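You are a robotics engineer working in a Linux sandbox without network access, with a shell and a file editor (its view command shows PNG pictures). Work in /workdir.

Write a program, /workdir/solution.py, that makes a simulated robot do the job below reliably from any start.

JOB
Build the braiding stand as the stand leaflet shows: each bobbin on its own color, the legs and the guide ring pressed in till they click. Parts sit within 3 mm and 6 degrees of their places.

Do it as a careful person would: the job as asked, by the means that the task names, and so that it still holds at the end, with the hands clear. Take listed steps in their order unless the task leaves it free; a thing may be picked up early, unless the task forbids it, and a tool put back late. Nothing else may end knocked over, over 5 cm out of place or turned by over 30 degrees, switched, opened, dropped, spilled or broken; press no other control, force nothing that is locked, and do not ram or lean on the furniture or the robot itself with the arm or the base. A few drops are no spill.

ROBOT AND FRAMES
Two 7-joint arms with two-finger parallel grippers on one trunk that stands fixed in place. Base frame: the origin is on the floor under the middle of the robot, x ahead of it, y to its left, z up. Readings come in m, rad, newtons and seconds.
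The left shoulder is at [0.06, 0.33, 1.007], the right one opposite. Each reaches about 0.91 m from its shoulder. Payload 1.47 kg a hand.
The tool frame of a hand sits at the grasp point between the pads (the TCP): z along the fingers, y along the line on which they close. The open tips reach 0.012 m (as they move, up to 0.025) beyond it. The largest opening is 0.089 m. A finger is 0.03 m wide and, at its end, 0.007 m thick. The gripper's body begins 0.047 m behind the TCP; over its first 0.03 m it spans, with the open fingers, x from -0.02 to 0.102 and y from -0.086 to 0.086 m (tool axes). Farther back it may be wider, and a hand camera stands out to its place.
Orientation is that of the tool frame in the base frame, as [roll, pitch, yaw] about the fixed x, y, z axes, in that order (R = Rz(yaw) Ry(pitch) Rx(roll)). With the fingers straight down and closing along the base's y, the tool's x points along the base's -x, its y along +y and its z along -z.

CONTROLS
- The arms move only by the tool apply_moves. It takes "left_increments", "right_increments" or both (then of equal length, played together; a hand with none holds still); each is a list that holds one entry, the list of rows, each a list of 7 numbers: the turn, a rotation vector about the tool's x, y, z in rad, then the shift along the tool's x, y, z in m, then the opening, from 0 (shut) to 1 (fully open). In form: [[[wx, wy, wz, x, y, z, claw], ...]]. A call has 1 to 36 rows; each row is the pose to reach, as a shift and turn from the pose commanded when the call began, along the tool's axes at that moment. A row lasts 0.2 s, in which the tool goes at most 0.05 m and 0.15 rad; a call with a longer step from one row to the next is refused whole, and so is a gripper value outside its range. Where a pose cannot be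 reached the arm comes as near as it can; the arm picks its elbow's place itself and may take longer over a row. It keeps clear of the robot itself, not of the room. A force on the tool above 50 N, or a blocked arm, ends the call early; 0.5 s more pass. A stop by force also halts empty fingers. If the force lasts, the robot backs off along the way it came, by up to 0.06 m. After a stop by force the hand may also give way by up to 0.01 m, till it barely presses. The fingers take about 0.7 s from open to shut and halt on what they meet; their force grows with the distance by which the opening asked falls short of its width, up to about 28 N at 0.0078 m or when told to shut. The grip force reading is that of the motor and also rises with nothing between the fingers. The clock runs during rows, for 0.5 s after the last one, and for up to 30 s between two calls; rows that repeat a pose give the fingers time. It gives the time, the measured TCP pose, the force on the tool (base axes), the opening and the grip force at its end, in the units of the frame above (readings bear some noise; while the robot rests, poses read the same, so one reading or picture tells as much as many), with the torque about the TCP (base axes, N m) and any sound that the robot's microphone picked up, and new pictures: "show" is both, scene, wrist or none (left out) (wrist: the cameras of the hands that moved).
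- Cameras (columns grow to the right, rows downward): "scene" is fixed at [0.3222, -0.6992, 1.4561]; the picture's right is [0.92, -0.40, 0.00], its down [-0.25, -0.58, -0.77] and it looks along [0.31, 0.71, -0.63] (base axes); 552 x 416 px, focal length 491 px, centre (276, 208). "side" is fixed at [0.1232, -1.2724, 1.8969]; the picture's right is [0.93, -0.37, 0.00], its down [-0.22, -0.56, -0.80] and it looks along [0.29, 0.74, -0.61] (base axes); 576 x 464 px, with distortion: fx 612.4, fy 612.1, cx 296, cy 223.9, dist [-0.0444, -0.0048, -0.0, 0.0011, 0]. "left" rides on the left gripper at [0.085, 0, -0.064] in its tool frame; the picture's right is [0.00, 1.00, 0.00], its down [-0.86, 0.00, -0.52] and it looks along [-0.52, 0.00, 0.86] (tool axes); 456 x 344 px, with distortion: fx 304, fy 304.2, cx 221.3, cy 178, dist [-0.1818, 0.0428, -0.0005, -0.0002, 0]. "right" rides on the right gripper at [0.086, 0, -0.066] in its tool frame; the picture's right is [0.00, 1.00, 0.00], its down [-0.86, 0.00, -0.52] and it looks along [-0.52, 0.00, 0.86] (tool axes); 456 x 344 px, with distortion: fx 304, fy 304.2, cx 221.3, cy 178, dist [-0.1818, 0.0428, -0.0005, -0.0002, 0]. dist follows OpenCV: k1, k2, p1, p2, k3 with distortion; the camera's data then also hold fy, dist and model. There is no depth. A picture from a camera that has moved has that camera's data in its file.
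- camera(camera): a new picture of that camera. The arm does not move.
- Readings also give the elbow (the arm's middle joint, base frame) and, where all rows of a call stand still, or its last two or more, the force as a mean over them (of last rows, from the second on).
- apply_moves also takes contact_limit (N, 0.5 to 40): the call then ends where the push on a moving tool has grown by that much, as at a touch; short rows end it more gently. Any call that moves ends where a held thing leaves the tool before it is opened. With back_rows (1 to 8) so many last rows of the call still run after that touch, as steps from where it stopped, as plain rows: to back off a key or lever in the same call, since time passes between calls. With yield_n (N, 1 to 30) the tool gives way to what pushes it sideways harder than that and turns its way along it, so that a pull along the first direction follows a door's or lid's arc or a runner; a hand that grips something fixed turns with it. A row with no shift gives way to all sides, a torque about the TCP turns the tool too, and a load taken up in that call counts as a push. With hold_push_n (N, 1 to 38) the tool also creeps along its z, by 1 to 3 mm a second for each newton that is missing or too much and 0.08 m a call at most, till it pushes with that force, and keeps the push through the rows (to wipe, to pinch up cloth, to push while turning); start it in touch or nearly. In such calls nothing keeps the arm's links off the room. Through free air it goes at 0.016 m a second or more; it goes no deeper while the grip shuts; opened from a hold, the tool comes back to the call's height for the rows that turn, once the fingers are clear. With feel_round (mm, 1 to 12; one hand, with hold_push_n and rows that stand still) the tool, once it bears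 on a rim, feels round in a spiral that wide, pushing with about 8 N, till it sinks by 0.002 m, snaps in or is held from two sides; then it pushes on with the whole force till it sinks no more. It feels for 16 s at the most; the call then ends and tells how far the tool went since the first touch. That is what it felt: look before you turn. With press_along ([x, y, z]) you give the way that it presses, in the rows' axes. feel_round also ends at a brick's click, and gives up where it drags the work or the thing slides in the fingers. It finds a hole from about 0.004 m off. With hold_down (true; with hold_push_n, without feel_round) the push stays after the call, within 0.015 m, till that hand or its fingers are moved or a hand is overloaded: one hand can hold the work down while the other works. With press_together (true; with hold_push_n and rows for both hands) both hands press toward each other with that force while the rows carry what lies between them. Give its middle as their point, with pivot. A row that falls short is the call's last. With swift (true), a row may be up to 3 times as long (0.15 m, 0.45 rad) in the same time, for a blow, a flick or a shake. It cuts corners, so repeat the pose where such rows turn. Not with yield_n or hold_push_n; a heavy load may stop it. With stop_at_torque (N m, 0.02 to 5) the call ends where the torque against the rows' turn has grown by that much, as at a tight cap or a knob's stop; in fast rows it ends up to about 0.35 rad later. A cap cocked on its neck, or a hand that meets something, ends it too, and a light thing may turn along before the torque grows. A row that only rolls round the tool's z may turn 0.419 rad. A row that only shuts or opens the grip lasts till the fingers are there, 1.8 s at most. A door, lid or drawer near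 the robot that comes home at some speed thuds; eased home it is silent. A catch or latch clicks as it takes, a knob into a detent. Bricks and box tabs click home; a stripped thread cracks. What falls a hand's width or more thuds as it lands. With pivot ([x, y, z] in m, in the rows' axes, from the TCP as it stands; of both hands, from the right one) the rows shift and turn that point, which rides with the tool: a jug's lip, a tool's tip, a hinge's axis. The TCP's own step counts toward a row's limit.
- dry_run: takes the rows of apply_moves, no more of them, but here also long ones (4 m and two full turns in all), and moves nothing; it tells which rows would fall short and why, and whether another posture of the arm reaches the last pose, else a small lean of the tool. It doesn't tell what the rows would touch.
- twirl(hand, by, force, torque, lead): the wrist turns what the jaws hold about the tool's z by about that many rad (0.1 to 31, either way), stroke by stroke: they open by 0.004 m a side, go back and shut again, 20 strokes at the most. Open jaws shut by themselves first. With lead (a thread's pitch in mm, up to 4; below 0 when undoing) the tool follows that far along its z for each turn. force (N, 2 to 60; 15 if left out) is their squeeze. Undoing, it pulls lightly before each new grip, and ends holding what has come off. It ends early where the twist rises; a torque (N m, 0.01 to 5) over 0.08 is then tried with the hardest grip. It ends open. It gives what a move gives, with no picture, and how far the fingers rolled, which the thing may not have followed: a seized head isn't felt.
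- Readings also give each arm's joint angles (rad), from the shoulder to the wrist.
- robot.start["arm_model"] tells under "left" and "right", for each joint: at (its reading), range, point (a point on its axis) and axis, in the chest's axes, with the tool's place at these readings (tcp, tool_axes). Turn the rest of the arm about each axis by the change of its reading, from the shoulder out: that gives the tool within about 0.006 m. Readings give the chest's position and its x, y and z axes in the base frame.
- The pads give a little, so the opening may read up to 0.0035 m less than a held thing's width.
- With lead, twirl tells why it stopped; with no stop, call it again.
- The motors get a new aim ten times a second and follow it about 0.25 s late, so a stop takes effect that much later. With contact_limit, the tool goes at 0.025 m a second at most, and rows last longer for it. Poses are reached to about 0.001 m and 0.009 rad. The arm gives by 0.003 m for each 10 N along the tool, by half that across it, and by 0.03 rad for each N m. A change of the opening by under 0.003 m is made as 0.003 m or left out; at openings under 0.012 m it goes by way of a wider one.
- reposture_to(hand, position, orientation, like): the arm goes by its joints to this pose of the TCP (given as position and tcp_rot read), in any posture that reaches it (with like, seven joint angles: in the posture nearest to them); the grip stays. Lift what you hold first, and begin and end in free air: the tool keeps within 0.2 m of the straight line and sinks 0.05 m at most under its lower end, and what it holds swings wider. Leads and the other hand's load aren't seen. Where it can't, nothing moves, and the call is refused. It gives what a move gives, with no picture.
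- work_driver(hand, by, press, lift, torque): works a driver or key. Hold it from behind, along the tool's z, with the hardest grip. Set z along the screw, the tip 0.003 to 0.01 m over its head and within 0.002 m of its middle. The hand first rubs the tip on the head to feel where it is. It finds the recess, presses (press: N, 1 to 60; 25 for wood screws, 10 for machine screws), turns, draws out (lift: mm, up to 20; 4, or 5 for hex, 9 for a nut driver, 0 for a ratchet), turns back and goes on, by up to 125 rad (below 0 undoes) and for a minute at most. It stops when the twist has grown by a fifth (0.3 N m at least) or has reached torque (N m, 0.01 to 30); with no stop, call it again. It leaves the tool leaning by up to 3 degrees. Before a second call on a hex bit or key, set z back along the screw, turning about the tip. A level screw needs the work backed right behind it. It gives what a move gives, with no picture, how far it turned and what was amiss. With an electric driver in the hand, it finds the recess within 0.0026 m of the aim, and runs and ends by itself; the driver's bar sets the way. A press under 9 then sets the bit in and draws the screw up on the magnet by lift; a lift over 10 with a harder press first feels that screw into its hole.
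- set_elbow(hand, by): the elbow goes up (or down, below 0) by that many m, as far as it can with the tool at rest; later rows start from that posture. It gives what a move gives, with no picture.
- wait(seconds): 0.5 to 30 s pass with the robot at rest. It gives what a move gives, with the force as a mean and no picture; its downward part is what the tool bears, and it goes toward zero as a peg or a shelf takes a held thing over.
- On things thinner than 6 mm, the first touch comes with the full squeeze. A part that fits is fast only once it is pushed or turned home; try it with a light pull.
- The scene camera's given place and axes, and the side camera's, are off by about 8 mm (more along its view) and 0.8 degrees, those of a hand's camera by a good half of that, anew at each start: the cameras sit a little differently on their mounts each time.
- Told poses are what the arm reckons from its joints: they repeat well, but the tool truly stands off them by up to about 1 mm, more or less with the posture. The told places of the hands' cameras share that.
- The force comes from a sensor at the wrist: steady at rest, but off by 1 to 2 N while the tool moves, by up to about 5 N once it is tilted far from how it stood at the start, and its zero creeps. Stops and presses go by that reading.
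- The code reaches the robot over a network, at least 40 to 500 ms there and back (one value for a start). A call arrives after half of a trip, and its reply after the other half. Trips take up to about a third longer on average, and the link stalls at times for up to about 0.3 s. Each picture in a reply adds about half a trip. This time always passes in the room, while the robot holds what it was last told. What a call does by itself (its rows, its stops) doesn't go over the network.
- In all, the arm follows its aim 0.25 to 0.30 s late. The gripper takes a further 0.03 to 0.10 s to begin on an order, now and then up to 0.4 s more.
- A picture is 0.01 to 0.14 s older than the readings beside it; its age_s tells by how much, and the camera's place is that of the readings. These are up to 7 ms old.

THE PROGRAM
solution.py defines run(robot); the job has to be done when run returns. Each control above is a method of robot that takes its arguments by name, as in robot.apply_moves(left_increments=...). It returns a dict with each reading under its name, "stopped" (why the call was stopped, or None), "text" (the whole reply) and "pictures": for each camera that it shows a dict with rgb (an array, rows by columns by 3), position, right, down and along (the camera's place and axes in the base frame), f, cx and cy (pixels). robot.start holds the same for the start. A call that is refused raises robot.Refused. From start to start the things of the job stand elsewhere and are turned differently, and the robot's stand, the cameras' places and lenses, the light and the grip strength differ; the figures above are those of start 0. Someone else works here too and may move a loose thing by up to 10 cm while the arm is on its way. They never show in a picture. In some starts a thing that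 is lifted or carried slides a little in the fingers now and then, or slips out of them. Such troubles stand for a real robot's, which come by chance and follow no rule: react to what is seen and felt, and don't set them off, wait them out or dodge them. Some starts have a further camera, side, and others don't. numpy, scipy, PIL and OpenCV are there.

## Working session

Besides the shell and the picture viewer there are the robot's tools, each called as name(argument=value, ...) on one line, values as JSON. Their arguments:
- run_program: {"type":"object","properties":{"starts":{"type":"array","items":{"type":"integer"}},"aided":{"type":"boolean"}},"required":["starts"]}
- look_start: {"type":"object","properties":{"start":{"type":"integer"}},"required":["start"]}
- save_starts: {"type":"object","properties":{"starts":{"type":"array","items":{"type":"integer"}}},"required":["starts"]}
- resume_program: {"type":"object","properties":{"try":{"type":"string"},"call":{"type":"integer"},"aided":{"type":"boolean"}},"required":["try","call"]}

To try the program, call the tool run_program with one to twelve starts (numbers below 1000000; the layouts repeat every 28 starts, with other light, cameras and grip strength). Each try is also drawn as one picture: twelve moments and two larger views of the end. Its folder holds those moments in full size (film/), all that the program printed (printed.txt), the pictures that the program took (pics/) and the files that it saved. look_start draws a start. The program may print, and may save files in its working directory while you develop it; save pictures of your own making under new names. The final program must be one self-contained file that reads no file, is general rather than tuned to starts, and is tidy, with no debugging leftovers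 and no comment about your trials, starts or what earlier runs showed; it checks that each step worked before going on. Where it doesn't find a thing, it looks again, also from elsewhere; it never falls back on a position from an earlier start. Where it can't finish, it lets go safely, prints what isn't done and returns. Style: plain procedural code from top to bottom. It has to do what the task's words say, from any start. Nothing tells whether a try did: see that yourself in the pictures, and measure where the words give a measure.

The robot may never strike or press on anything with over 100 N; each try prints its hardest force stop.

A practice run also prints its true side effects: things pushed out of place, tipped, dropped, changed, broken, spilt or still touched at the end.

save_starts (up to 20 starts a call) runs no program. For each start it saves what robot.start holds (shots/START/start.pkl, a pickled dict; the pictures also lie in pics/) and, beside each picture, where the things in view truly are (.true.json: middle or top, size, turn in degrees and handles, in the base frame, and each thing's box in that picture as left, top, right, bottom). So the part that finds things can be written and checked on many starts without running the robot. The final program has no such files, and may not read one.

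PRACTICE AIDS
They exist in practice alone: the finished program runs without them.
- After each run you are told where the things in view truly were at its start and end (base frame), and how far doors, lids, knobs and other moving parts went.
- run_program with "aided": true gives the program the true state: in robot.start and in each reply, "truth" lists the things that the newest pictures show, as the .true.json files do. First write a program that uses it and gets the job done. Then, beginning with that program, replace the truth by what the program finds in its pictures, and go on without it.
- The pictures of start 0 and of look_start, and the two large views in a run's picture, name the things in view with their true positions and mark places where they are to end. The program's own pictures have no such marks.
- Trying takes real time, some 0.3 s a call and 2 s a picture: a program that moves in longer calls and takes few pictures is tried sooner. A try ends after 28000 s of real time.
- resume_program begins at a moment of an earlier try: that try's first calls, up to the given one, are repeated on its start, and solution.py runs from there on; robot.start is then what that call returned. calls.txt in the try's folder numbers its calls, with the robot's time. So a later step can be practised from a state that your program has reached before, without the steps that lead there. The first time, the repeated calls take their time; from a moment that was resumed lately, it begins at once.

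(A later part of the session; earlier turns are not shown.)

```bash
cd /workdir; grep "CHOOSE\|SETBACK\|left the tool" runs/018_start3/log.txt | cut -c1-110; awk '/CHOOSE ring/{p++} p==1' runs/018_start3/log.txt | grep -v "take_stock" | cut -c1-170 | head -30
```

```text
  87.9 CHOOSE large weight left seat 0.9s
 187.2 CHOOSE small weight right seat 0.7s
 250.1 CHOOSE red bobbin left seat 0.5s
 403.4 CHOOSE green bobbin left seat 0.9s
 464.9 CHOOSE yellow bobbin left seat 1.8s
 513.9 CHOOSE blue bobbin left seat 0.9s
 567.5 CHOOSE leg 1 left seat 1.6s
 614.7 CHOOSE leg 2 left seat 1.6s
 688.3 CHOOSE leg 3 left seat 1.6s
 755.9 CHOOSE leg 4 left seat 1.2s
 803.1 CHOOSE top right ('relay', array([ 0.5647, -0.134 ,  0.7552]), 0.0) 0.2s
 941.3 CHOOSE top left seat 0.1s
 994.5 CHOOSE ring right ('relay', array([0.5652, 0.038 , 0.7594]), 0.0) 1.9s
1136.9 CHOOSE ring left ('relay', array([0.5655, 0.038 , 0.76  ]), 0.0) 2.1s
1269.2 CHOOSE ring right ('relay', array([0.566 , 0.0382, 0.7589]), 0.0) 2.4s
1408.1 CHOOSE ring left ('relay', array([0.5656, 0.0375, 0.7602]), 0.0) 2.5s
1542.9 CHOOSE ring right ('relay', array([0.5661, 0.0385, 0.7589]), 0.0) 2.4s
1677.9 CHOOSE ring left ('relay', array([0.5656, 0.0375, 0.7605]), 0.0) 2.1s
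1814.0 CHOOSE ring right ('relay', array([0.566 , 0.0383, 0.7589]), 0.0) 2.2s
1952.8 CHOOSE ring left ('relay', array([0.5658, 0.0381, 0.761 ]), 0.0) 2.3s
2089.0 CHOOSE ring right ('relay', array([0.566 , 0.0383, 0.7589]), 0.0) 2.1s
2224.6 CHOOSE ring left ('relay', array([0.5656, 0.0379, 0.7616]), 0.0) 2.4s
 994.5 CHOOSE ring right ('relay', array([0.5652, 0.038 , 0.7594]), 0.0) 1.9s
1003.5   plan right 1.15 pick tilt 5 turn 0.6 place tilt 10 turn 0.3 grasp [ 1.1  0.  20.4] 0.8s
1012.2   search 0.67 (array([-0.3,  0.1, -0.3]), 12.7)
1012.2   judge look_again ring 0.68 [-0.   0.1  0.1]
1012.2   look [ 0.5269 -0.2787  0.7533] 12.7 truth guide ring err [ 0.9  0.3 -0.7] tilt 12 3.7s
1012.2   plan right 1.12 pick tilt 3 turn 0.7 place tilt 10 turn 0.3 grasp [ 1.1  0.  20.4] 0.8s
1025.0     feel_to r [ 0.5258 -0.2819  0.773 ] lag [-0.2 -1.2 -0.5] F [0.5 0.1 0.4] op 0.068   
1027.2     set_fingers r [ 0.5257 -0.282   0.7732] lag [-0.2 -1.  -0.2] F [0.6 0.  0.4] op 0.0535   
1037.1     feel_to r [0.566  0.0388 0.778 ] lag [ 0.1 -0.2  2.4] F [0.9 0.2 0.1] op 0.0535  touch 
1078.9   align fit base [-0.1  0.1  0.6  0.   0.  -2. ] [0.91 0.   0.91]
1085.8   reposture right True [-0.19  0.01  0.55  1.72  0.12  1.27 -0.56] [-0.03  0.01  0.39  1.72  0.12  1.27 -0.56] [ 0.3  0.6 -0.2] 
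1106.6     move l [0.7272 0.3359 1.0314] lag [0.6 1.1 3. ] F [0.1 0.  0. ] op 0.0683   [-0.311, 0.236, 0.314, 1.888, -0.164, 0.328, 0.112]
1134.5     move l [0.7245 0.0542 0.9549] lag [-0.4 -1.1  3.4] F [-0.3  0.   1. ] op 0.0683   [0.129, 0.894, 0.44, 0.866, -0.154, 1.267, -0.852]
1135.7     move l [0.725  0.0554 0.9477] lag [ 0.1  0.1 -3.8] F [ 0.  -0.4 -0.2] op 0.0683   [0.124, 0.897, 0.44, 0.878, -0.154, 1.257, -0.853]
1136.9   align fit base [ 0.3 -0.3  0.6  0.   0.  -1.8] [0.78 0.   0.96]
1136.9 STOCK 11s [0.7405 0.0646 0.7723] [0.741  0.0651 0.771 ] {'ring': ([0.565, 0.037, 0.758], 0.2)}
1136.9   plan left none
1136.9   plan right none
1136.9   plan left 1.04 pick tilt 0 turn -0.4 place tilt 0 turn -0.2 grasp [ 0.  -0.  20.5] 0.7s
1136.9   plan right 1.07 pick tilt 0 turn 0.2 place tilt 0 turn 0.3 grasp [-0.   0.  20.5] 0.6s
```

```bash
cd /workdir && wc -l src/*.py && cat src/p1.py
```

```text
   36 src/dev_collect.py
   80 src/dev_rec.py
   16 src/dev_survey.py
  231 src/p1.py
  183 src/p2.py
  186 src/p3.py
  194 src/p4.py
  174 src/p5.py
  130 src/p6.py
  274 src/p7.py
 1504 total
"""Builds the braiding stand in the leaflet's order: weights, bobbins, legs, top, guide ring.

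Lengths are in m. A pose is a 4x4 matrix in the robot's base frame; a part's pose sits at its
middle with z along its axis. The stand's frame sits in the middle of the base's upper face,
with x toward the red spot and y toward the green one.
"""
import contextlib
import itertools

import cv2
import numpy as np
from scipy.ndimage import gaussian_filter, maximum_filter
from scipy.spatial.transform import Rotation
from scipy.special import expit

UP = np.array([0.0, 0.0, 1.0])
FLIP = np.diag([1.0, -1.0, -1.0, 1.0])
HANDS = ('left', 'right')
FULL_OPENING = 0.089
REACH, UPPER_ARM, FOREARM = 0.641, 0.298, 0.352  # the reach is from the shoulder to the middle of the wrist
RESTING_JOINTS = (0, -0.65, 0, 2.35, 0, 1.2, 0)
ROOM = 0.014  # how much wider than a part the fingers open
STANDOFF = 0.06  # how far back from a grasp the hand waits and looks
HOVER = 0.012  # how far above its pin or socket a part waits

# The kit, in the stand's frame.
SPOTS = {'red': (0.066, 0.0), 'green': (0.0, 0.066), 'yellow': (-0.066, 0.0), 'blue': (0.0, -0.066)}
SPOT_RADIUS = 0.0213
SOCKETS = [(0.036, -0.036), (0.036, 0.036), (-0.036, -0.036), (-0.036, 0.036)]
TABLE_Z, BOARD_Z, WALL_Y = -0.0308, -0.0228, 0.59
BOARD_MIDDLE, BOARD_HALF = np.array([-0.04, 0.0]), np.array([0.165, 0.325])
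RACK_PLACES = [(x, 0.17, 0.052) for x in (-0.13, -0.07, -0.01, 0.05)]
TOP_PLACE = (0.02, -0.225, -0.0003)
FIXTURES = (  # boxes: middle and half sizes
    [((-0.04, 0.0, -0.0268), (0.165, 0.325, 0.004)),
     ((0.0, 0.0, -0.0114), (0.092, 0.092, 0.0114)),
     ((-0.04, 0.17, -0.0138), (0.118, 0.018, 0.009))]
    + [((0.02, -0.225 + y, -0.0148), (0.05, 0.005, 0.008)) for y in (-0.037, 0.037)]
    + [((x, y, -0.0168), (0.02, 0.02, 0.006)) for x in (-0.082, 0.082) for y in (-0.082, 0.082)])

# The parts.
#   stack  cylinders (radius, from, to, material)     bores  (x, y, radius), seen on both ends
#   width  what the fingers close on                  grip   the point (y, z) that they pinch
#   entry  height above its seat where it engages     flips  whether either end may be up
#   proud  how far above its seat it stays till it is pressed in
PARTS = {
    'large weight': dict(stack=[(0.020, -0.007, 0.007, 'brass')], bores=[(0, 0, 0.0036)],
                         width=0.040, grip=(0, 0), entry=0.033, flips=True),
    'small weight': dict(stack=[(0.014, -0.007, 0.007, 'brass')], bores=[(0, 0, 0.0036)],
                         width=0.028, grip=(0, 0), entry=0.019, flips=True),
    'top': dict(stack=[(0.070, -0.0065, 0.0065, 'wood')],
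                bores=[(0, 0, 0.0217)] + [(x, y, 0.0043) for x, y in SOCKETS],
                width=0.054, grip=(0.0433, 0), entry=0.0125, flips=True),
    'ring': dict(stack=[(0.021, -0.0105, 0.0025, 'black'), (0.027, 0.0025, 0.0085, 'black'),
                        (0.025, 0.0085, 0.0105, 'gloss')], bores=[(0, 0, 0.0175)], funnel=(0.020, 0.0025),
                 width=0.054, grip=(0, 0.0065), entry=0.013, flips=False, proud=0.001)}
BOBBINS = [colour + ' bobbin' for colour in SPOTS]
PARTS.update({name: dict(stack=[(0.015, -0.018, -0.013, 'wood'), (0.0137, -0.013, 0.013, name.split()[0]),
                                (0.015, 0.013, 0.018, 'wood')], bores=[(0, 0, 0.0036)],
                         width=0.030, grip=(0, 0), entry=0.022, flips=True) for name in BOBBINS})
LEGS = ['leg %d' % number for number in (1, 2, 3, 4)]
PARTS.update({name: dict(stack=[(0.0046, -0.071, -0.058, 'wood'), (0.0079, -0.058, 0.058, 'wood'),
                                (0.0036, 0.058, 0.071, 'wood')], bores=[],
                         width=0.016, grip=(0, 0.038), entry=0.0135, flips=False, proud=0.001) for name in LEGS})

# The middle of each part in the finished stand, in the leaflet's order.
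SEATS = {'large weight': (0, 0, 0.007), 'small weight': (0, 0, 0.021),
         **{name: (*spot, 0.018) for name, spot in zip(BOBBINS, SPOTS.values())},
         **{name: (*socket, 0.0572) for name, socket in zip(LEGS, SOCKETS)},
         'top': (0, 0, 0.122), 'ring': (0, 0, 0.128)}

# The materials' hues (from, to, in degrees) and their least chroma.
HUES = {'red': (-36, -5, 0.62), 'wood': (-62, -42, 0.3), 'brass': (-90, -59, 0.27), 'yellow': (-85, -59, 0.55),
        'green': (-160, -85, 0.25), 'blue': (55, 140, 0.2)}
LEAST_MERIT = 0.45
STANDING = (0.002, 0.002, 0.001, 0.004, 0.004, 0.05)  # how far a part that stands upright may be off its known pose


class Setback(Exception):
    """A step did not work; the message tells what was amiss."""


# ---------------------------------------------------------------- geometry

def pose(place=(0, 0, 0), turn=(0, 0, 0)):
    """The pose at a place, turned by a rotation vector."""
    result = np.eye(4)
    result[:3, :3] = cv2.Rodrigues(np.array(turn, float))[0]
    result[:3, 3] = place
    return result


def inverse(frame):
    return np.linalg.inv(frame)


def moved(frame, points):
    """Points given in a frame (or in each of many frames), in the frame's parent."""
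    return np.asarray(points, float) @ np.swapaxes(frame[..., :3, :3], -1, -2) + frame[..., None, :3, 3]


def shifted(frame, shift):
    result = frame.copy()
    result[..., :3, 3] += shift
    return result


def norm(vectors):
    return np.linalg.norm(vectors, axis=-1)


def unit(vectors):
    return vectors / (norm(vectors)[..., None] + 1e-12)


def turn_of(frame):
    return Rotation.from_matrix(frame[:3, :3]).as_rotvec()


def angle_between(a, b):
    return float(np.arccos(np.clip(a @ b, -1, 1)))


def wrapped(angle):
    return (angle + np.pi) % (2 * np.pi) - np.pi


def hand_pose(heading, tilt):
    """Fingers down, the camera toward a heading; a tilt above 0 swings the tips toward the camera's side."""
    return pose(turn=heading * UP) @ pose(turn=(0, -tilt, 0)) @ FLIP


def height_of(name):
    stack = PARTS[name]['stack']
    return stack[-1][2] - stack[0][1]


def radius_of(name):
    return max(piece[0] for piece in PARTS[name]['stack'])


def box(frame, half):
    return inverse(frame), np.array(half, float), False


def cylinder(frame, radius, low, high):
    return inverse(frame @ pose((0, 0, (low + high) / 2))), np.array([radius, radius, (high - low) / 2]), True


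def part_solids(name, frame):
    return [cylinder(frame, *piece[:3]) for piece in PARTS[name]['stack']]


def fixture_solids(stand):
    pins = [cylinder(stand @ pose((x, y, 0)), 0.0028, 0, 0.022) for x, y in SPOTS.values()]
    return [box(stand @ pose(middle), half) for middle, half in FIXTURES] + pins + [cylinder(stand, 0.0028, 0, 0.033)]


def distance_to(solids, points):
    """How far each point is from the nearest solid; below 0 inside."""
    points = np.asarray(points, np.float32)
    flat = points.reshape(-1, 3).T
    nearest = np.full(flat.shape[1], 1.0, np.float32)
    for to_local, half, is_round in solids:
        to_local, half = to_local.astype(np.float32), half.astype(np.float32)
        local = np.abs(to_local[:3, :3] @ flat + to_local[:3, 3:])
        if is_round:
            over = np.stack([np.sqrt(local[0] ** 2 + local[1] ** 2) - half[0], local[2] - half[2]])
        else:
            over = local - half[:, None]
        outside = np.sqrt((np.maximum(over, 0) ** 2).sum(0))
        nearest = np.minimum(nearest, outside + np.minimum(over.max(0), 0))
    return nearest.reshape(points.shape[:-1])


def hidden(solids, points, eye, grown=0.0):
    """Whether a solid, grown by that much, stands between each point and the eye."""
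    result = np.zeros(len(points), bool)
    for to_local, half, is_round in solids:
        start = moved(to_local, points)
        way = moved(to_local, [eye]) - start + 1e-12
        half = half + grown
        first, second = (-half - start) / way, (half - start) / way
        enter, leave = np.minimum(first, second).max(1), np.maximum(first, second).min(1)
        if is_round:
            a, b = (way[:, :2] ** 2).sum(1), (start[:, :2] * way[:, :2]).sum(1)
            root = np.sqrt(np.maximum(b * b - a * ((start[:, :2] ** 2).sum(1) - half[0] ** 2), 0))
            enter, leave = np.maximum(enter, (-b - root) / a), np.minimum(leave, (-b + root) / a)
        result |= (np.maximum(enter, 0) < np.minimum(leave, 1))
    return result


def ground_height(stand, points):
    """The height of the table, board, base, rack or rail under each point."""
    local = moved(inverse(stand), points)[..., :2]
    height = np.full(local.shape[:-1], TABLE_Z)
    for middle, half in FIXTURES:
        over = (np.abs(local - middle[:2]) <= half[:2]).all(-1)
        height = np.where(over, np.maximum(height, middle[2] + half[2]), height)
    return height + stand[2, 3]


# ---------------------------------------------------------------- the hand's shape

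def tip_reach(opening):
    """How far the fingertips stand beyond the tool point; they swing on links."""
    return np.sqrt(0.055 ** 2 - (opening / 2 - 0.009) ** 2) - 0.030


def finger_solids(tool, opening):
    tip, side = tip_reach(opening), opening / 2
    pieces = [((side + 0.004, tip - 0.02), (0.015, 0.004, 0.02)),
              ((side + 0.008, tip - 0.03), (0.008, 0.007, 0.022)),
              ((side + 0.014, tip - 0.056), (0.015, 0.016, 0.016))]
    return [box(tool @ pose((0, sign * y, z)), half) for sign in (-1, 1) for (y, z), half in pieces]


def hand_balls(opening):
    """Balls (x, y, z, radius) that cover the hand; all but those of the pads include a margin."""
    tip, side = tip_reach(opening), opening / 2
    half = [(x, side + 0.004, tip - back, 0.004) for x in (-0.0115, 0, 0.0115) for back in (0.004, 0.013, 0.024, 0.035)]
    half += [(0, side + 0.008, tip - back, 0.008) for back in (0.017, 0.028)]
    half += [(x, side + 0.008, tip - 0.048, 0.011) for x in (-0.008, 0.008)]
    half += [(0, 0.042 + 0.37 * opening, tip - 0.072, 0.016), (0, 0.028, -0.066, 0.026),
             (-0.012, 0.042, -0.056, 0.013), (0.012, 0.042, -0.056, 0.013),
             (0, 0.022, -0.10, 0.036), (0, 0.012, -0.14, 0.044)]
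    middle = [(0, 0, -0.066, 0.026), (0, 0, -0.18, 0.052), (0, 0, -0.24, 0.052),
              (0.091, 0, -0.077, 0.028), (0.055, 0, -0.105, 0.016), (-0.044, 0, -0.098, 0.031)]
    return np.array(half + [(x, -y, z, radius) for x, y, z, radius in half] + middle)
```

```bash
cd /workdir && cat src/p4.py src/p5.py
```

```text
# ---------------------------------------------------------------- moving

def measured(job, hand):
    reading = job['reading']
    frame = pose(reading[hand + '_position'])
    frame[:3, :3] = Rotation.from_euler('xyz', reading[hand + '_tcp_rot']).as_matrix()
    return frame


def opening_of(job, hand):
    return job['reading'][hand + '_opening']


def force_on(job, hand):
    reading = job['reading']
    return np.array(reading.get(hand + '_mean force', reading[hand + '_contact_force']), float)


def rows_for(job, hand, poses):
    steps = [inverse(job['aim'][hand]) @ frame for frame in poses]
    claw = float(np.clip(job['claw'][hand] / FULL_OPENING, 0, 1))
    return {hand + '_increments': [[[*turn_of(step).tolist(), *step[:3, 3].tolist(), claw] for step in steps]]}


def send(job, hand, poses, loaded=False, **options):
    """Plays poses as rows and keeps track of the commanded pose. Gives the reason for a stop, or None."""
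    reading = job['reading'] = job['robot'].apply_moves(**rows_for(job, hand, poses), **options)
    job['clicks'] += any(word in str(reading.get('heard')) for word in ('snap', 'click'))
    lag = inverse(poses[-1]) @ measured(job, hand)
    if reading['stopped'] or (not loaded and (norm(lag[:3, 3]) > 0.0025 or norm(turn_of(lag)) > 0.015)):
        job['aim'][hand] = measured(job, hand)
    else:
        share = 0.0 if loaded else 0.25
        job['aim'][hand] = poses[-1] @ pose(share * lag[:3, 3], share * turn_of(lag))
    return reading['stopped']


def heading_of(job, hand, tools):
    """The wrist's turn about the upright, 0 with the camera on the side away from the shoulder."""
    away = tools[..., :3, 3] - job['shoulder'][hand]
    twist = np.arctan2(tools[..., 1, 0] + tools[..., 0, 1], tools[..., 0, 0] - tools[..., 1, 1])
    outward = np.arctan2(away[..., 1], away[..., 0])
    turn = wrapped(twist - outward)
    return turn, outward + turn


def wrist_of(job, hand, tools):
    """The middle of the wrist; its last joints are offset from the tool's axis toward the shoulder."""
    axis = tools[..., :3, 2]
    flange = tools[..., :3, 3] - 0.247 * axis
    back = job['shoulder'][hand] - flange
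    return flange + 0.076 * unit(back - (back * axis).sum(-1)[..., None] * axis)


def reach_left(job, hand, tools):
    return REACH - norm(wrist_of(job, hand, tools) - job['shoulder'][hand])


def within_reach(job, hand, tools, spare=0.0):
    """The poses drawn level toward the shoulder, as far as the arm needs."""
    for _ in range(3):
        back = unit((job['shoulder'][hand] - wrist_of(job, hand, tools)) * (1, 1, 0))
        tools = shifted(tools, back * np.maximum(spare - reach_left(job, hand, tools), 0)[..., None])
    return tools


def obstacles(job, hand, without=()):
    """All that the hand must keep clear of. The leaflet is a slope that rises behind the board and the parts."""
    stand = job['stand']
    foot = max([0.155] + [(inverse(stand) @ frame)[0, 3] + 0.028 for frame in job['parts'].values()])
    other = parking_pose(HANDS[hand == 'left'])[:3, 3]
    solids = fixture_solids(stand) + [
        cylinder(pose(other), 0.11, -0.04, 0.5),
        box(stand @ pose((0.25, 0, TABLE_Z - 0.1)), (0.5, 1, 0.1)),
        box(stand @ pose((0, WALL_Y + 0.1, 0)), (1, 0.1, 1)),
        box(stand @ pose((foot, 0, TABLE_Z), (0, 0.52, 0)) @ pose((0.1, 0, 0.12)), (0.1, 1, 0.22))]
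    return solids + [cylinder(frame, radius_of(name), -height_of(name) / 2, height_of(name) / 2)
                     for name, frame in job['parts'].items() if name not in without]


def held_balls(name, grasp):
    """Balls that cover a held part, in the tool's frame; grasp is the part's pose in that frame."""
    radius, half = radius_of(name), height_of(name) / 2
    size = min(radius, half)
    rim = circle(0, 0, 0, radius - size)[::2, :2] if radius > size else np.zeros((1, 2))
    points = [(x, y, z) for x, y in rim for z in np.linspace(size - half, half - size, int(half / size + 0.9))]
    return np.c_[moved(grasp, points), np.full(len(points), size)]


def gaps(job, hand, tools, balls, solids):
    """For each pose, the free space around each ball and around the wrist."""
    points = np.concatenate([moved(tools, balls[:, :3]), wrist_of(job, hand, tools)[..., None, :]], -2)
    return distance_to(solids, points) - np.append(balls[:, 3], 0.075)


def between(job, hand, start, end, pace=0.04):
    """Poses on the straight way from one pose to another, with the wrist turning inside its range."""
    headings = [float(heading_of(job, hand, frame)[1]) for frame in (start, end)]
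    swings = [turn_of(frame @ inverse(hand_pose(heading, 0))) for frame, heading in zip((start, end), headings)]
    turn = abs(headings[1] - headings[0]) + norm(swings[1] - swings[0])
    count = int(np.ceil(max(norm(end[:3, 3] - start[:3, 3]) / pace, turn / 0.14, 1e-6)))
    return [pose(start[:3, 3] * (1 - t) + end[:3, 3] * t, swings[0] * (1 - t) + swings[1] * t)
            @ hand_pose(headings[0] * (1 - t) + headings[1] * t, 0) for t in np.arange(1, count + 1) / count]


def move(job, hand, end):
    """Goes straight to a pose through free air."""
    for _ in range(5):
        poses = between(job, hand, job['aim'][hand], end)
        stop = send(job, hand, poses[:20])
        if stop:
            raise Setback(stop)
        lag = inverse(end) @ measured(job, hand)
        if norm(lag[:3, 3]) < 0.003 and norm(turn_of(lag)) < 0.02:
            return
    raise Setback('the %s arm fell short of a pose' % hand)


def reposture(job, hand, tool, joints):
    """Goes by the joints to a pose, in the posture nearest to those angles. Tells whether the arm could."""
    try:
        job['reading'] = job['robot'].reposture_to(
            hand=hand, position=tool[:3, 3].tolist(), like=[float(angle) for angle in joints],
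            orientation=Rotation.from_matrix(tool[:3, :3]).as_euler('xyz').tolist())
    except job['robot'].Refused:
        return False
    job['aim'][hand] = measured(job, hand)
    return True


def tuck_elbow(job, hand):
    """Brings an elbow that has swung out to the side back up, away from the wall."""
    shoulder = job['shoulder'][hand]
    side = unit(np.cross(UP, wrist_of(job, hand, job['aim'][hand]) - shoulder))
    swing = (job['reading'][hand + '_elbow'] - shoulder) @ side
    if swing > 0.045 or swing < -0.12:
        job['reading'] = job['robot'].set_elbow(hand=hand, by=0.1)
        job['aim'][hand] = measured(job, hand)


def swing_over(job, hand, end):
    """Goes straight to a pose. Where the upper arm passes through the upright, its joint is first turned
    toward that pose; else the elbow would swing out to the side."""
    poses = np.array(between(job, hand, job['aim'][hand], end, 0.012))
    arms = wrist_of(job, hand, poses) - job['shoulder'][hand]
    leans = np.abs(norm(arms - 0.052 * unit(arms * (1, 1, 0)) - 0.293 * UP) - FOREARM)
    wanted = np.arctan2(arms[-1, 1], arms[-1, 0]) * job['robot'].start['arm_model'][hand]['axis'][0][2]
    if leans.min() < 0.02 and abs(wanted - job['reading'][hand + '_joint angles'][0]) > 0.45:
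        move(job, hand, poses[leans.argmin()])
        joints = np.array(job['reading'][hand + '_joint angles'])
        joints[[0, 2]] = wanted, wrapped(joints[0] + joints[2] - wanted)
        reposture(job, hand, job['aim'][hand], joints)
    move(job, hand, end)


def travel(job, hand, goal):
    """Goes up, across and down to a pose, no higher than it takes to stay well clear of everything."""
    start, (name, grasp) = job['aim'][hand], job['held'] or (None, None)
    balls = hand_balls(opening_of(job, hand))
    balls = np.vstack([balls, held_balls(name, grasp)]) if name else balls
    solids = obstacles(job, hand, [name])
    least = min(0.004, gaps(job, hand, np.array([start, goal]), balls, solids).min() - 0.002)
    routes = []
    for lift, spare in itertools.product(np.arange(0, 0.27, 0.03), (0.002, 0.04)):
        height = max(start[2, 3], goal[2, 3]) + lift
        corners = [within_reach(job, hand, shifted(end, (height - end[2, 3]) * UP), spare) for end in (start, goal)]
        corners = [start, *corners, goal]
        poses = np.array([step for ends in zip(corners, corners[1:]) for step in between(job, hand, *ends, 0.012)])
        free = gaps(job, hand, poses, balls, solids).min(1)
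        if free.min() > least and reach_left(job, hand, poses).min() > -0.005:
            routes.append((np.exp(-free / 0.008).sum() + 6 * lift + 5 * spare, corners))
    if not routes:
        raise Setback('no free way for the %s hand' % hand)
    corners = min(routes, key=lambda route: route[0])[1]
    if norm((corners[1] - start)[:3, 3]) > 0.004:
        move(job, hand, corners[1])
    tuck_elbow(job, hand)
    if norm((corners[2] - goal)[:3, 3]) > 0.004:
        swing_over(job, hand, corners[2])
    swing_over(job, hand, goal)


def set_fingers(job, hand, opening):
    job['claw'][hand] = opening
    send(job, hand, [job['aim'][hand]], loaded=True)


def photograph(job, hand):
    view = make_view(job['robot'].camera(camera=hand)['pictures'][hand])
    view.update(camera=view['told'] @ job['mount'][hand], board=job['board'][hand],
                fingers=finger_solids(measured(job, hand), opening_of(job, hand)))
    return view


# ---------------------------------------------------------------- looking around

def parking_pose(hand):
    return shifted(hand_pose(0, 0.2), (0.38, 0.31 if hand == 'left' else -0.38, 1.09))


def unfold(job):
    """Takes the arms into the resting posture: elbow up, wrist in the middle of its range."""
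    waiting = list(HANDS)
    for hand in HANDS * 2:
        if hand in waiting and reposture(job, hand, parking_pose(hand), RESTING_JOINTS):
            waiting.remove(hand)
    for hand in HANDS:
        move(job, hand, parking_pose(hand))


def park(job, hand):
    """Takes a hand off the table and unwinds its arm if the joints have drifted."""
    travel(job, hand, parking_pose(hand))
    if np.abs(job['reading'][hand + '_joint angles'][::2]).max() > 1:
        reposture(job, hand, parking_pose(hand), RESTING_JOINTS)


def gaze(job, hand, target, heading, tilt, distance):
    """The tool's pose with which its camera looks at a point from that far, or the nearest in reach."""
    tool = hand_pose(heading, tilt)
    lens = np.array([0.085, 0, -0.064]) + distance * np.array([-0.516, 0, 0.857])
    return within_reach(job, hand, shifted(tool, target - tool[:3, :3] @ lens), 0.01)


def set_stand(job, stand):
    """Takes a better estimate of the stand's frame; all that was placed against the former one goes along."""
    change = stand @ inverse(job['stand'])
    job['parts'] = {name: change @ frame for name, frame in job['parts'].items()}
    for view in job['views']:
        view['camera'] = change @ view['camera']
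    job['stand'] = job['stands'][job['hand']] = stand


def use_hand(job, hand):
    """Parks the other hand, so that this one has the table to itself, and takes up this hand's reckoning."""
    if hand != job['hand']:
        park(job, job['hand'])
        job['hand'] = hand
        set_stand(job, job['stands'][hand])


def find_base(job):
    """A first estimate of the stand's frame, from the start's pictures or else from a sweep over the table."""
    pictures = job['robot'].start['pictures']
    views = [make_view(pictures[camera]) for camera in HANDS if camera in pictures]
    sweep = [(hand, x, side * y) for x, y in ((0.62, 0.0), (0.6, 0.25), (0.8, 0.1), (0.45, 0.1))
             for hand, side in zip(HANDS, (1, -1))]
    while True:
        for view in views:
            stand = spot_base(view)
            if stand is not None:
                return stand
        if not sweep:
            raise Setback('the base was not found')
        hand, x, y = sweep.pop(0)
        move(job, hand, gaze(job, hand, np.array([x, y, 0.76]), 0, 0.5, 0.42))
        views = [photograph(job, hand)]
        move(job, hand, parking_pose(hand))


def survey_poses(job, hand):
    """Views that together cover this hand's half of the table; the last three circle the base.

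    Once a part has been searched for in vain, further ones take in the table's outskirts.
    """
    side = 1 if hand == 'left' else -1
    away = job['stand'][:3, 3] - job['shoulder'][hand]
    outward = np.arctan2(away[1], away[0])
    views = [(-0.09, 0.31, 0, 0.42, 0.40), (-0.04, 0.29, side * 1.4, 0.15, 0.34), (0.07, 0.27, 0, 0.7, 0.38),
             (-0.10, 0.08, 0, 0.42, 0.37),
             (0, 0, outward + side * 1.1, 0.25, 0.29), (0.04, 0, outward, 0.75, 0.31),
             (0, 0, outward - side * 0.9, 0.25, 0.29)]
    if job['searches']:
        tilt = 0.2 * job['searches']
        views = [(-0.12, 0.52, side * 1.4, tilt + 0.2, 0.36), (0.08, 0.52, side * 0.7, tilt + 0.4, 0.38),
                 (0.17, 0.3, side * 0.3, tilt + 0.5, 0.36), (0.17, 0.1, 0, tilt + 0.5, 0.38),
                 (-0.14, 0.15, -side * 1.2, tilt - 0.2, 0.3)] + views
    return [gaze(job, hand, job['stand'][:3, 3] + (x, side * y, -0.015), *rest) for x, y, *rest in views]


def survey(job, hand):
    use_hand(job, hand)
    views = []
    for tool in survey_poses(job, hand):
        try:
            travel(job, hand, tool)
        except Setback as setback:
            print('a view was left out:', setback)
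        views.append(photograph(job, hand))
    return views


def calibrate(job, hand, views):
    """Finds how this hand's camera sits on its mount, and where the base is, from views all round the base."""
    spotted = [(view, spot_base(view)) for view in views]
    spotted = [(view, stand) for view, stand in spotted if stand is not None]
    if len(spotted) < 2:
        raise Setback('the %s camera did not see the base often enough' % hand)
    stand = pose(np.median([stand[:3, 3] for _, stand in spotted], 0), turn_of(spotted[0][1])[2] * UP)

    def in_camera(change, view):
        return inverse(view['told'] @ pose(change[:3], change[3:6])) @ stand @ pose(change[6:9], change[9] * UP)

    spread = [0.004] * 3 + [0.008] * 3 + [0.01] * 3 + [0.02]
    change, shares = align('base', [view for view, _ in spotted], in_camera, spread, [], (12, 8, 5, 3, 2, 2))
    if np.median(shares) < 0.5:
        raise Setback('the %s camera could not be calibrated' % hand)
    job['mount'][hand] = pose(change[:3], change[3:6])
    for view in views:
        view['camera'] = view['told'] @ job['mount'][hand]
    return stand @ pose(change[6:9], change[9] * UP)


def blockers_of(job, without=()):
    """What may hide a part from a camera: the base, the rack and the other parts."""
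    return fixture_solids(job['stand'])[1:3] + [solid for name, frame in job['parts'].items() if name not in without
                                                for solid in part_solids(name, frame)]


def refit_stand(job, views, blockers, spread):
    """Corrects the stand's frame by the spots and sockets in view. Tells whether they matched."""
    stand, shares = fit('base', job['stand'], views, (spread, spread, spread / 3, 0, 0, 3 * spread), blockers)
    if max(shares) > 0.45:
        set_stand(job, stand)
    return max(shares) > 0.45


def take_stock(job):
    """Looks the table over with both hands and finds every part that is not yet built in."""
    job['views'] = []
    for hand in sorted(HANDS, key=lambda hand: hand != job['hand']):
        views = survey(job, hand)
        if not job['board'][hand] or not refit_stand(job, views[-3:], blockers_of(job)[2:], 0.005):
            set_stand(job, calibrate(job, hand, views))
        job['board'][hand].update(colour=board_colour(views, job['stand']), height=job['stand'][2, 3] + BOARD_Z)
        job['views'] += views
    for name in [name for name in job['parts'] if name not in job['done']]:
        blockers, place = blockers_of(job, [name]), job['parts'][name][:3, 3]
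        views = views_of(place, job['views'], blockers)
        if views and (name in LEGS + ['top'] or norm(place - seat_of(job, name)[:3, 3]) < 0.006):
            merit, job['parts'][name] = judge(name, job['parts'][name], views, blockers, STANDING)
            if merit > LEAST_MERIT:
                continue
        del job['parts'][name]
    missing = [name for name in SEATS if name not in job['parts']]
    job['parts'].update(find_parts(missing, job['views'], job['stand'], job['parts']))


def new_job(robot):
    """The state of the work: what the robot was last told, what it knows of the table, and what is done."""
    start = robot.start
    job = dict(robot=robot, reading=start, clicks=0, searches=0, hand='left', held=None, parts={}, views=[], done=[],
               doubts=[], claw={hand: FULL_OPENING for hand in HANDS}, mount={hand: np.eye(4) for hand in HANDS},
               board={hand: {} for hand in HANDS})
    job['way out'] = None
    job['aim'] = {hand: measured(job, hand) for hand in HANDS}
    job['shoulder'] = {hand: np.add(start['chest position'], start['arm_model'][hand]['point'][0]) for hand in HANDS}
    return job


def get_ready(job):
    """Brings the arms into their working posture and finds the base; the rack and the rails go with it."""
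    unfold(job)
    job['stand'] = find_base(job)
    job['stands'] = {hand: job['stand'] for hand in HANDS}
    job['parts'] = {name: job['stand'] @ pose(place) for name, place in zip(LEGS + ['top'], RACK_PLACES + [TOP_PLACE])}
```

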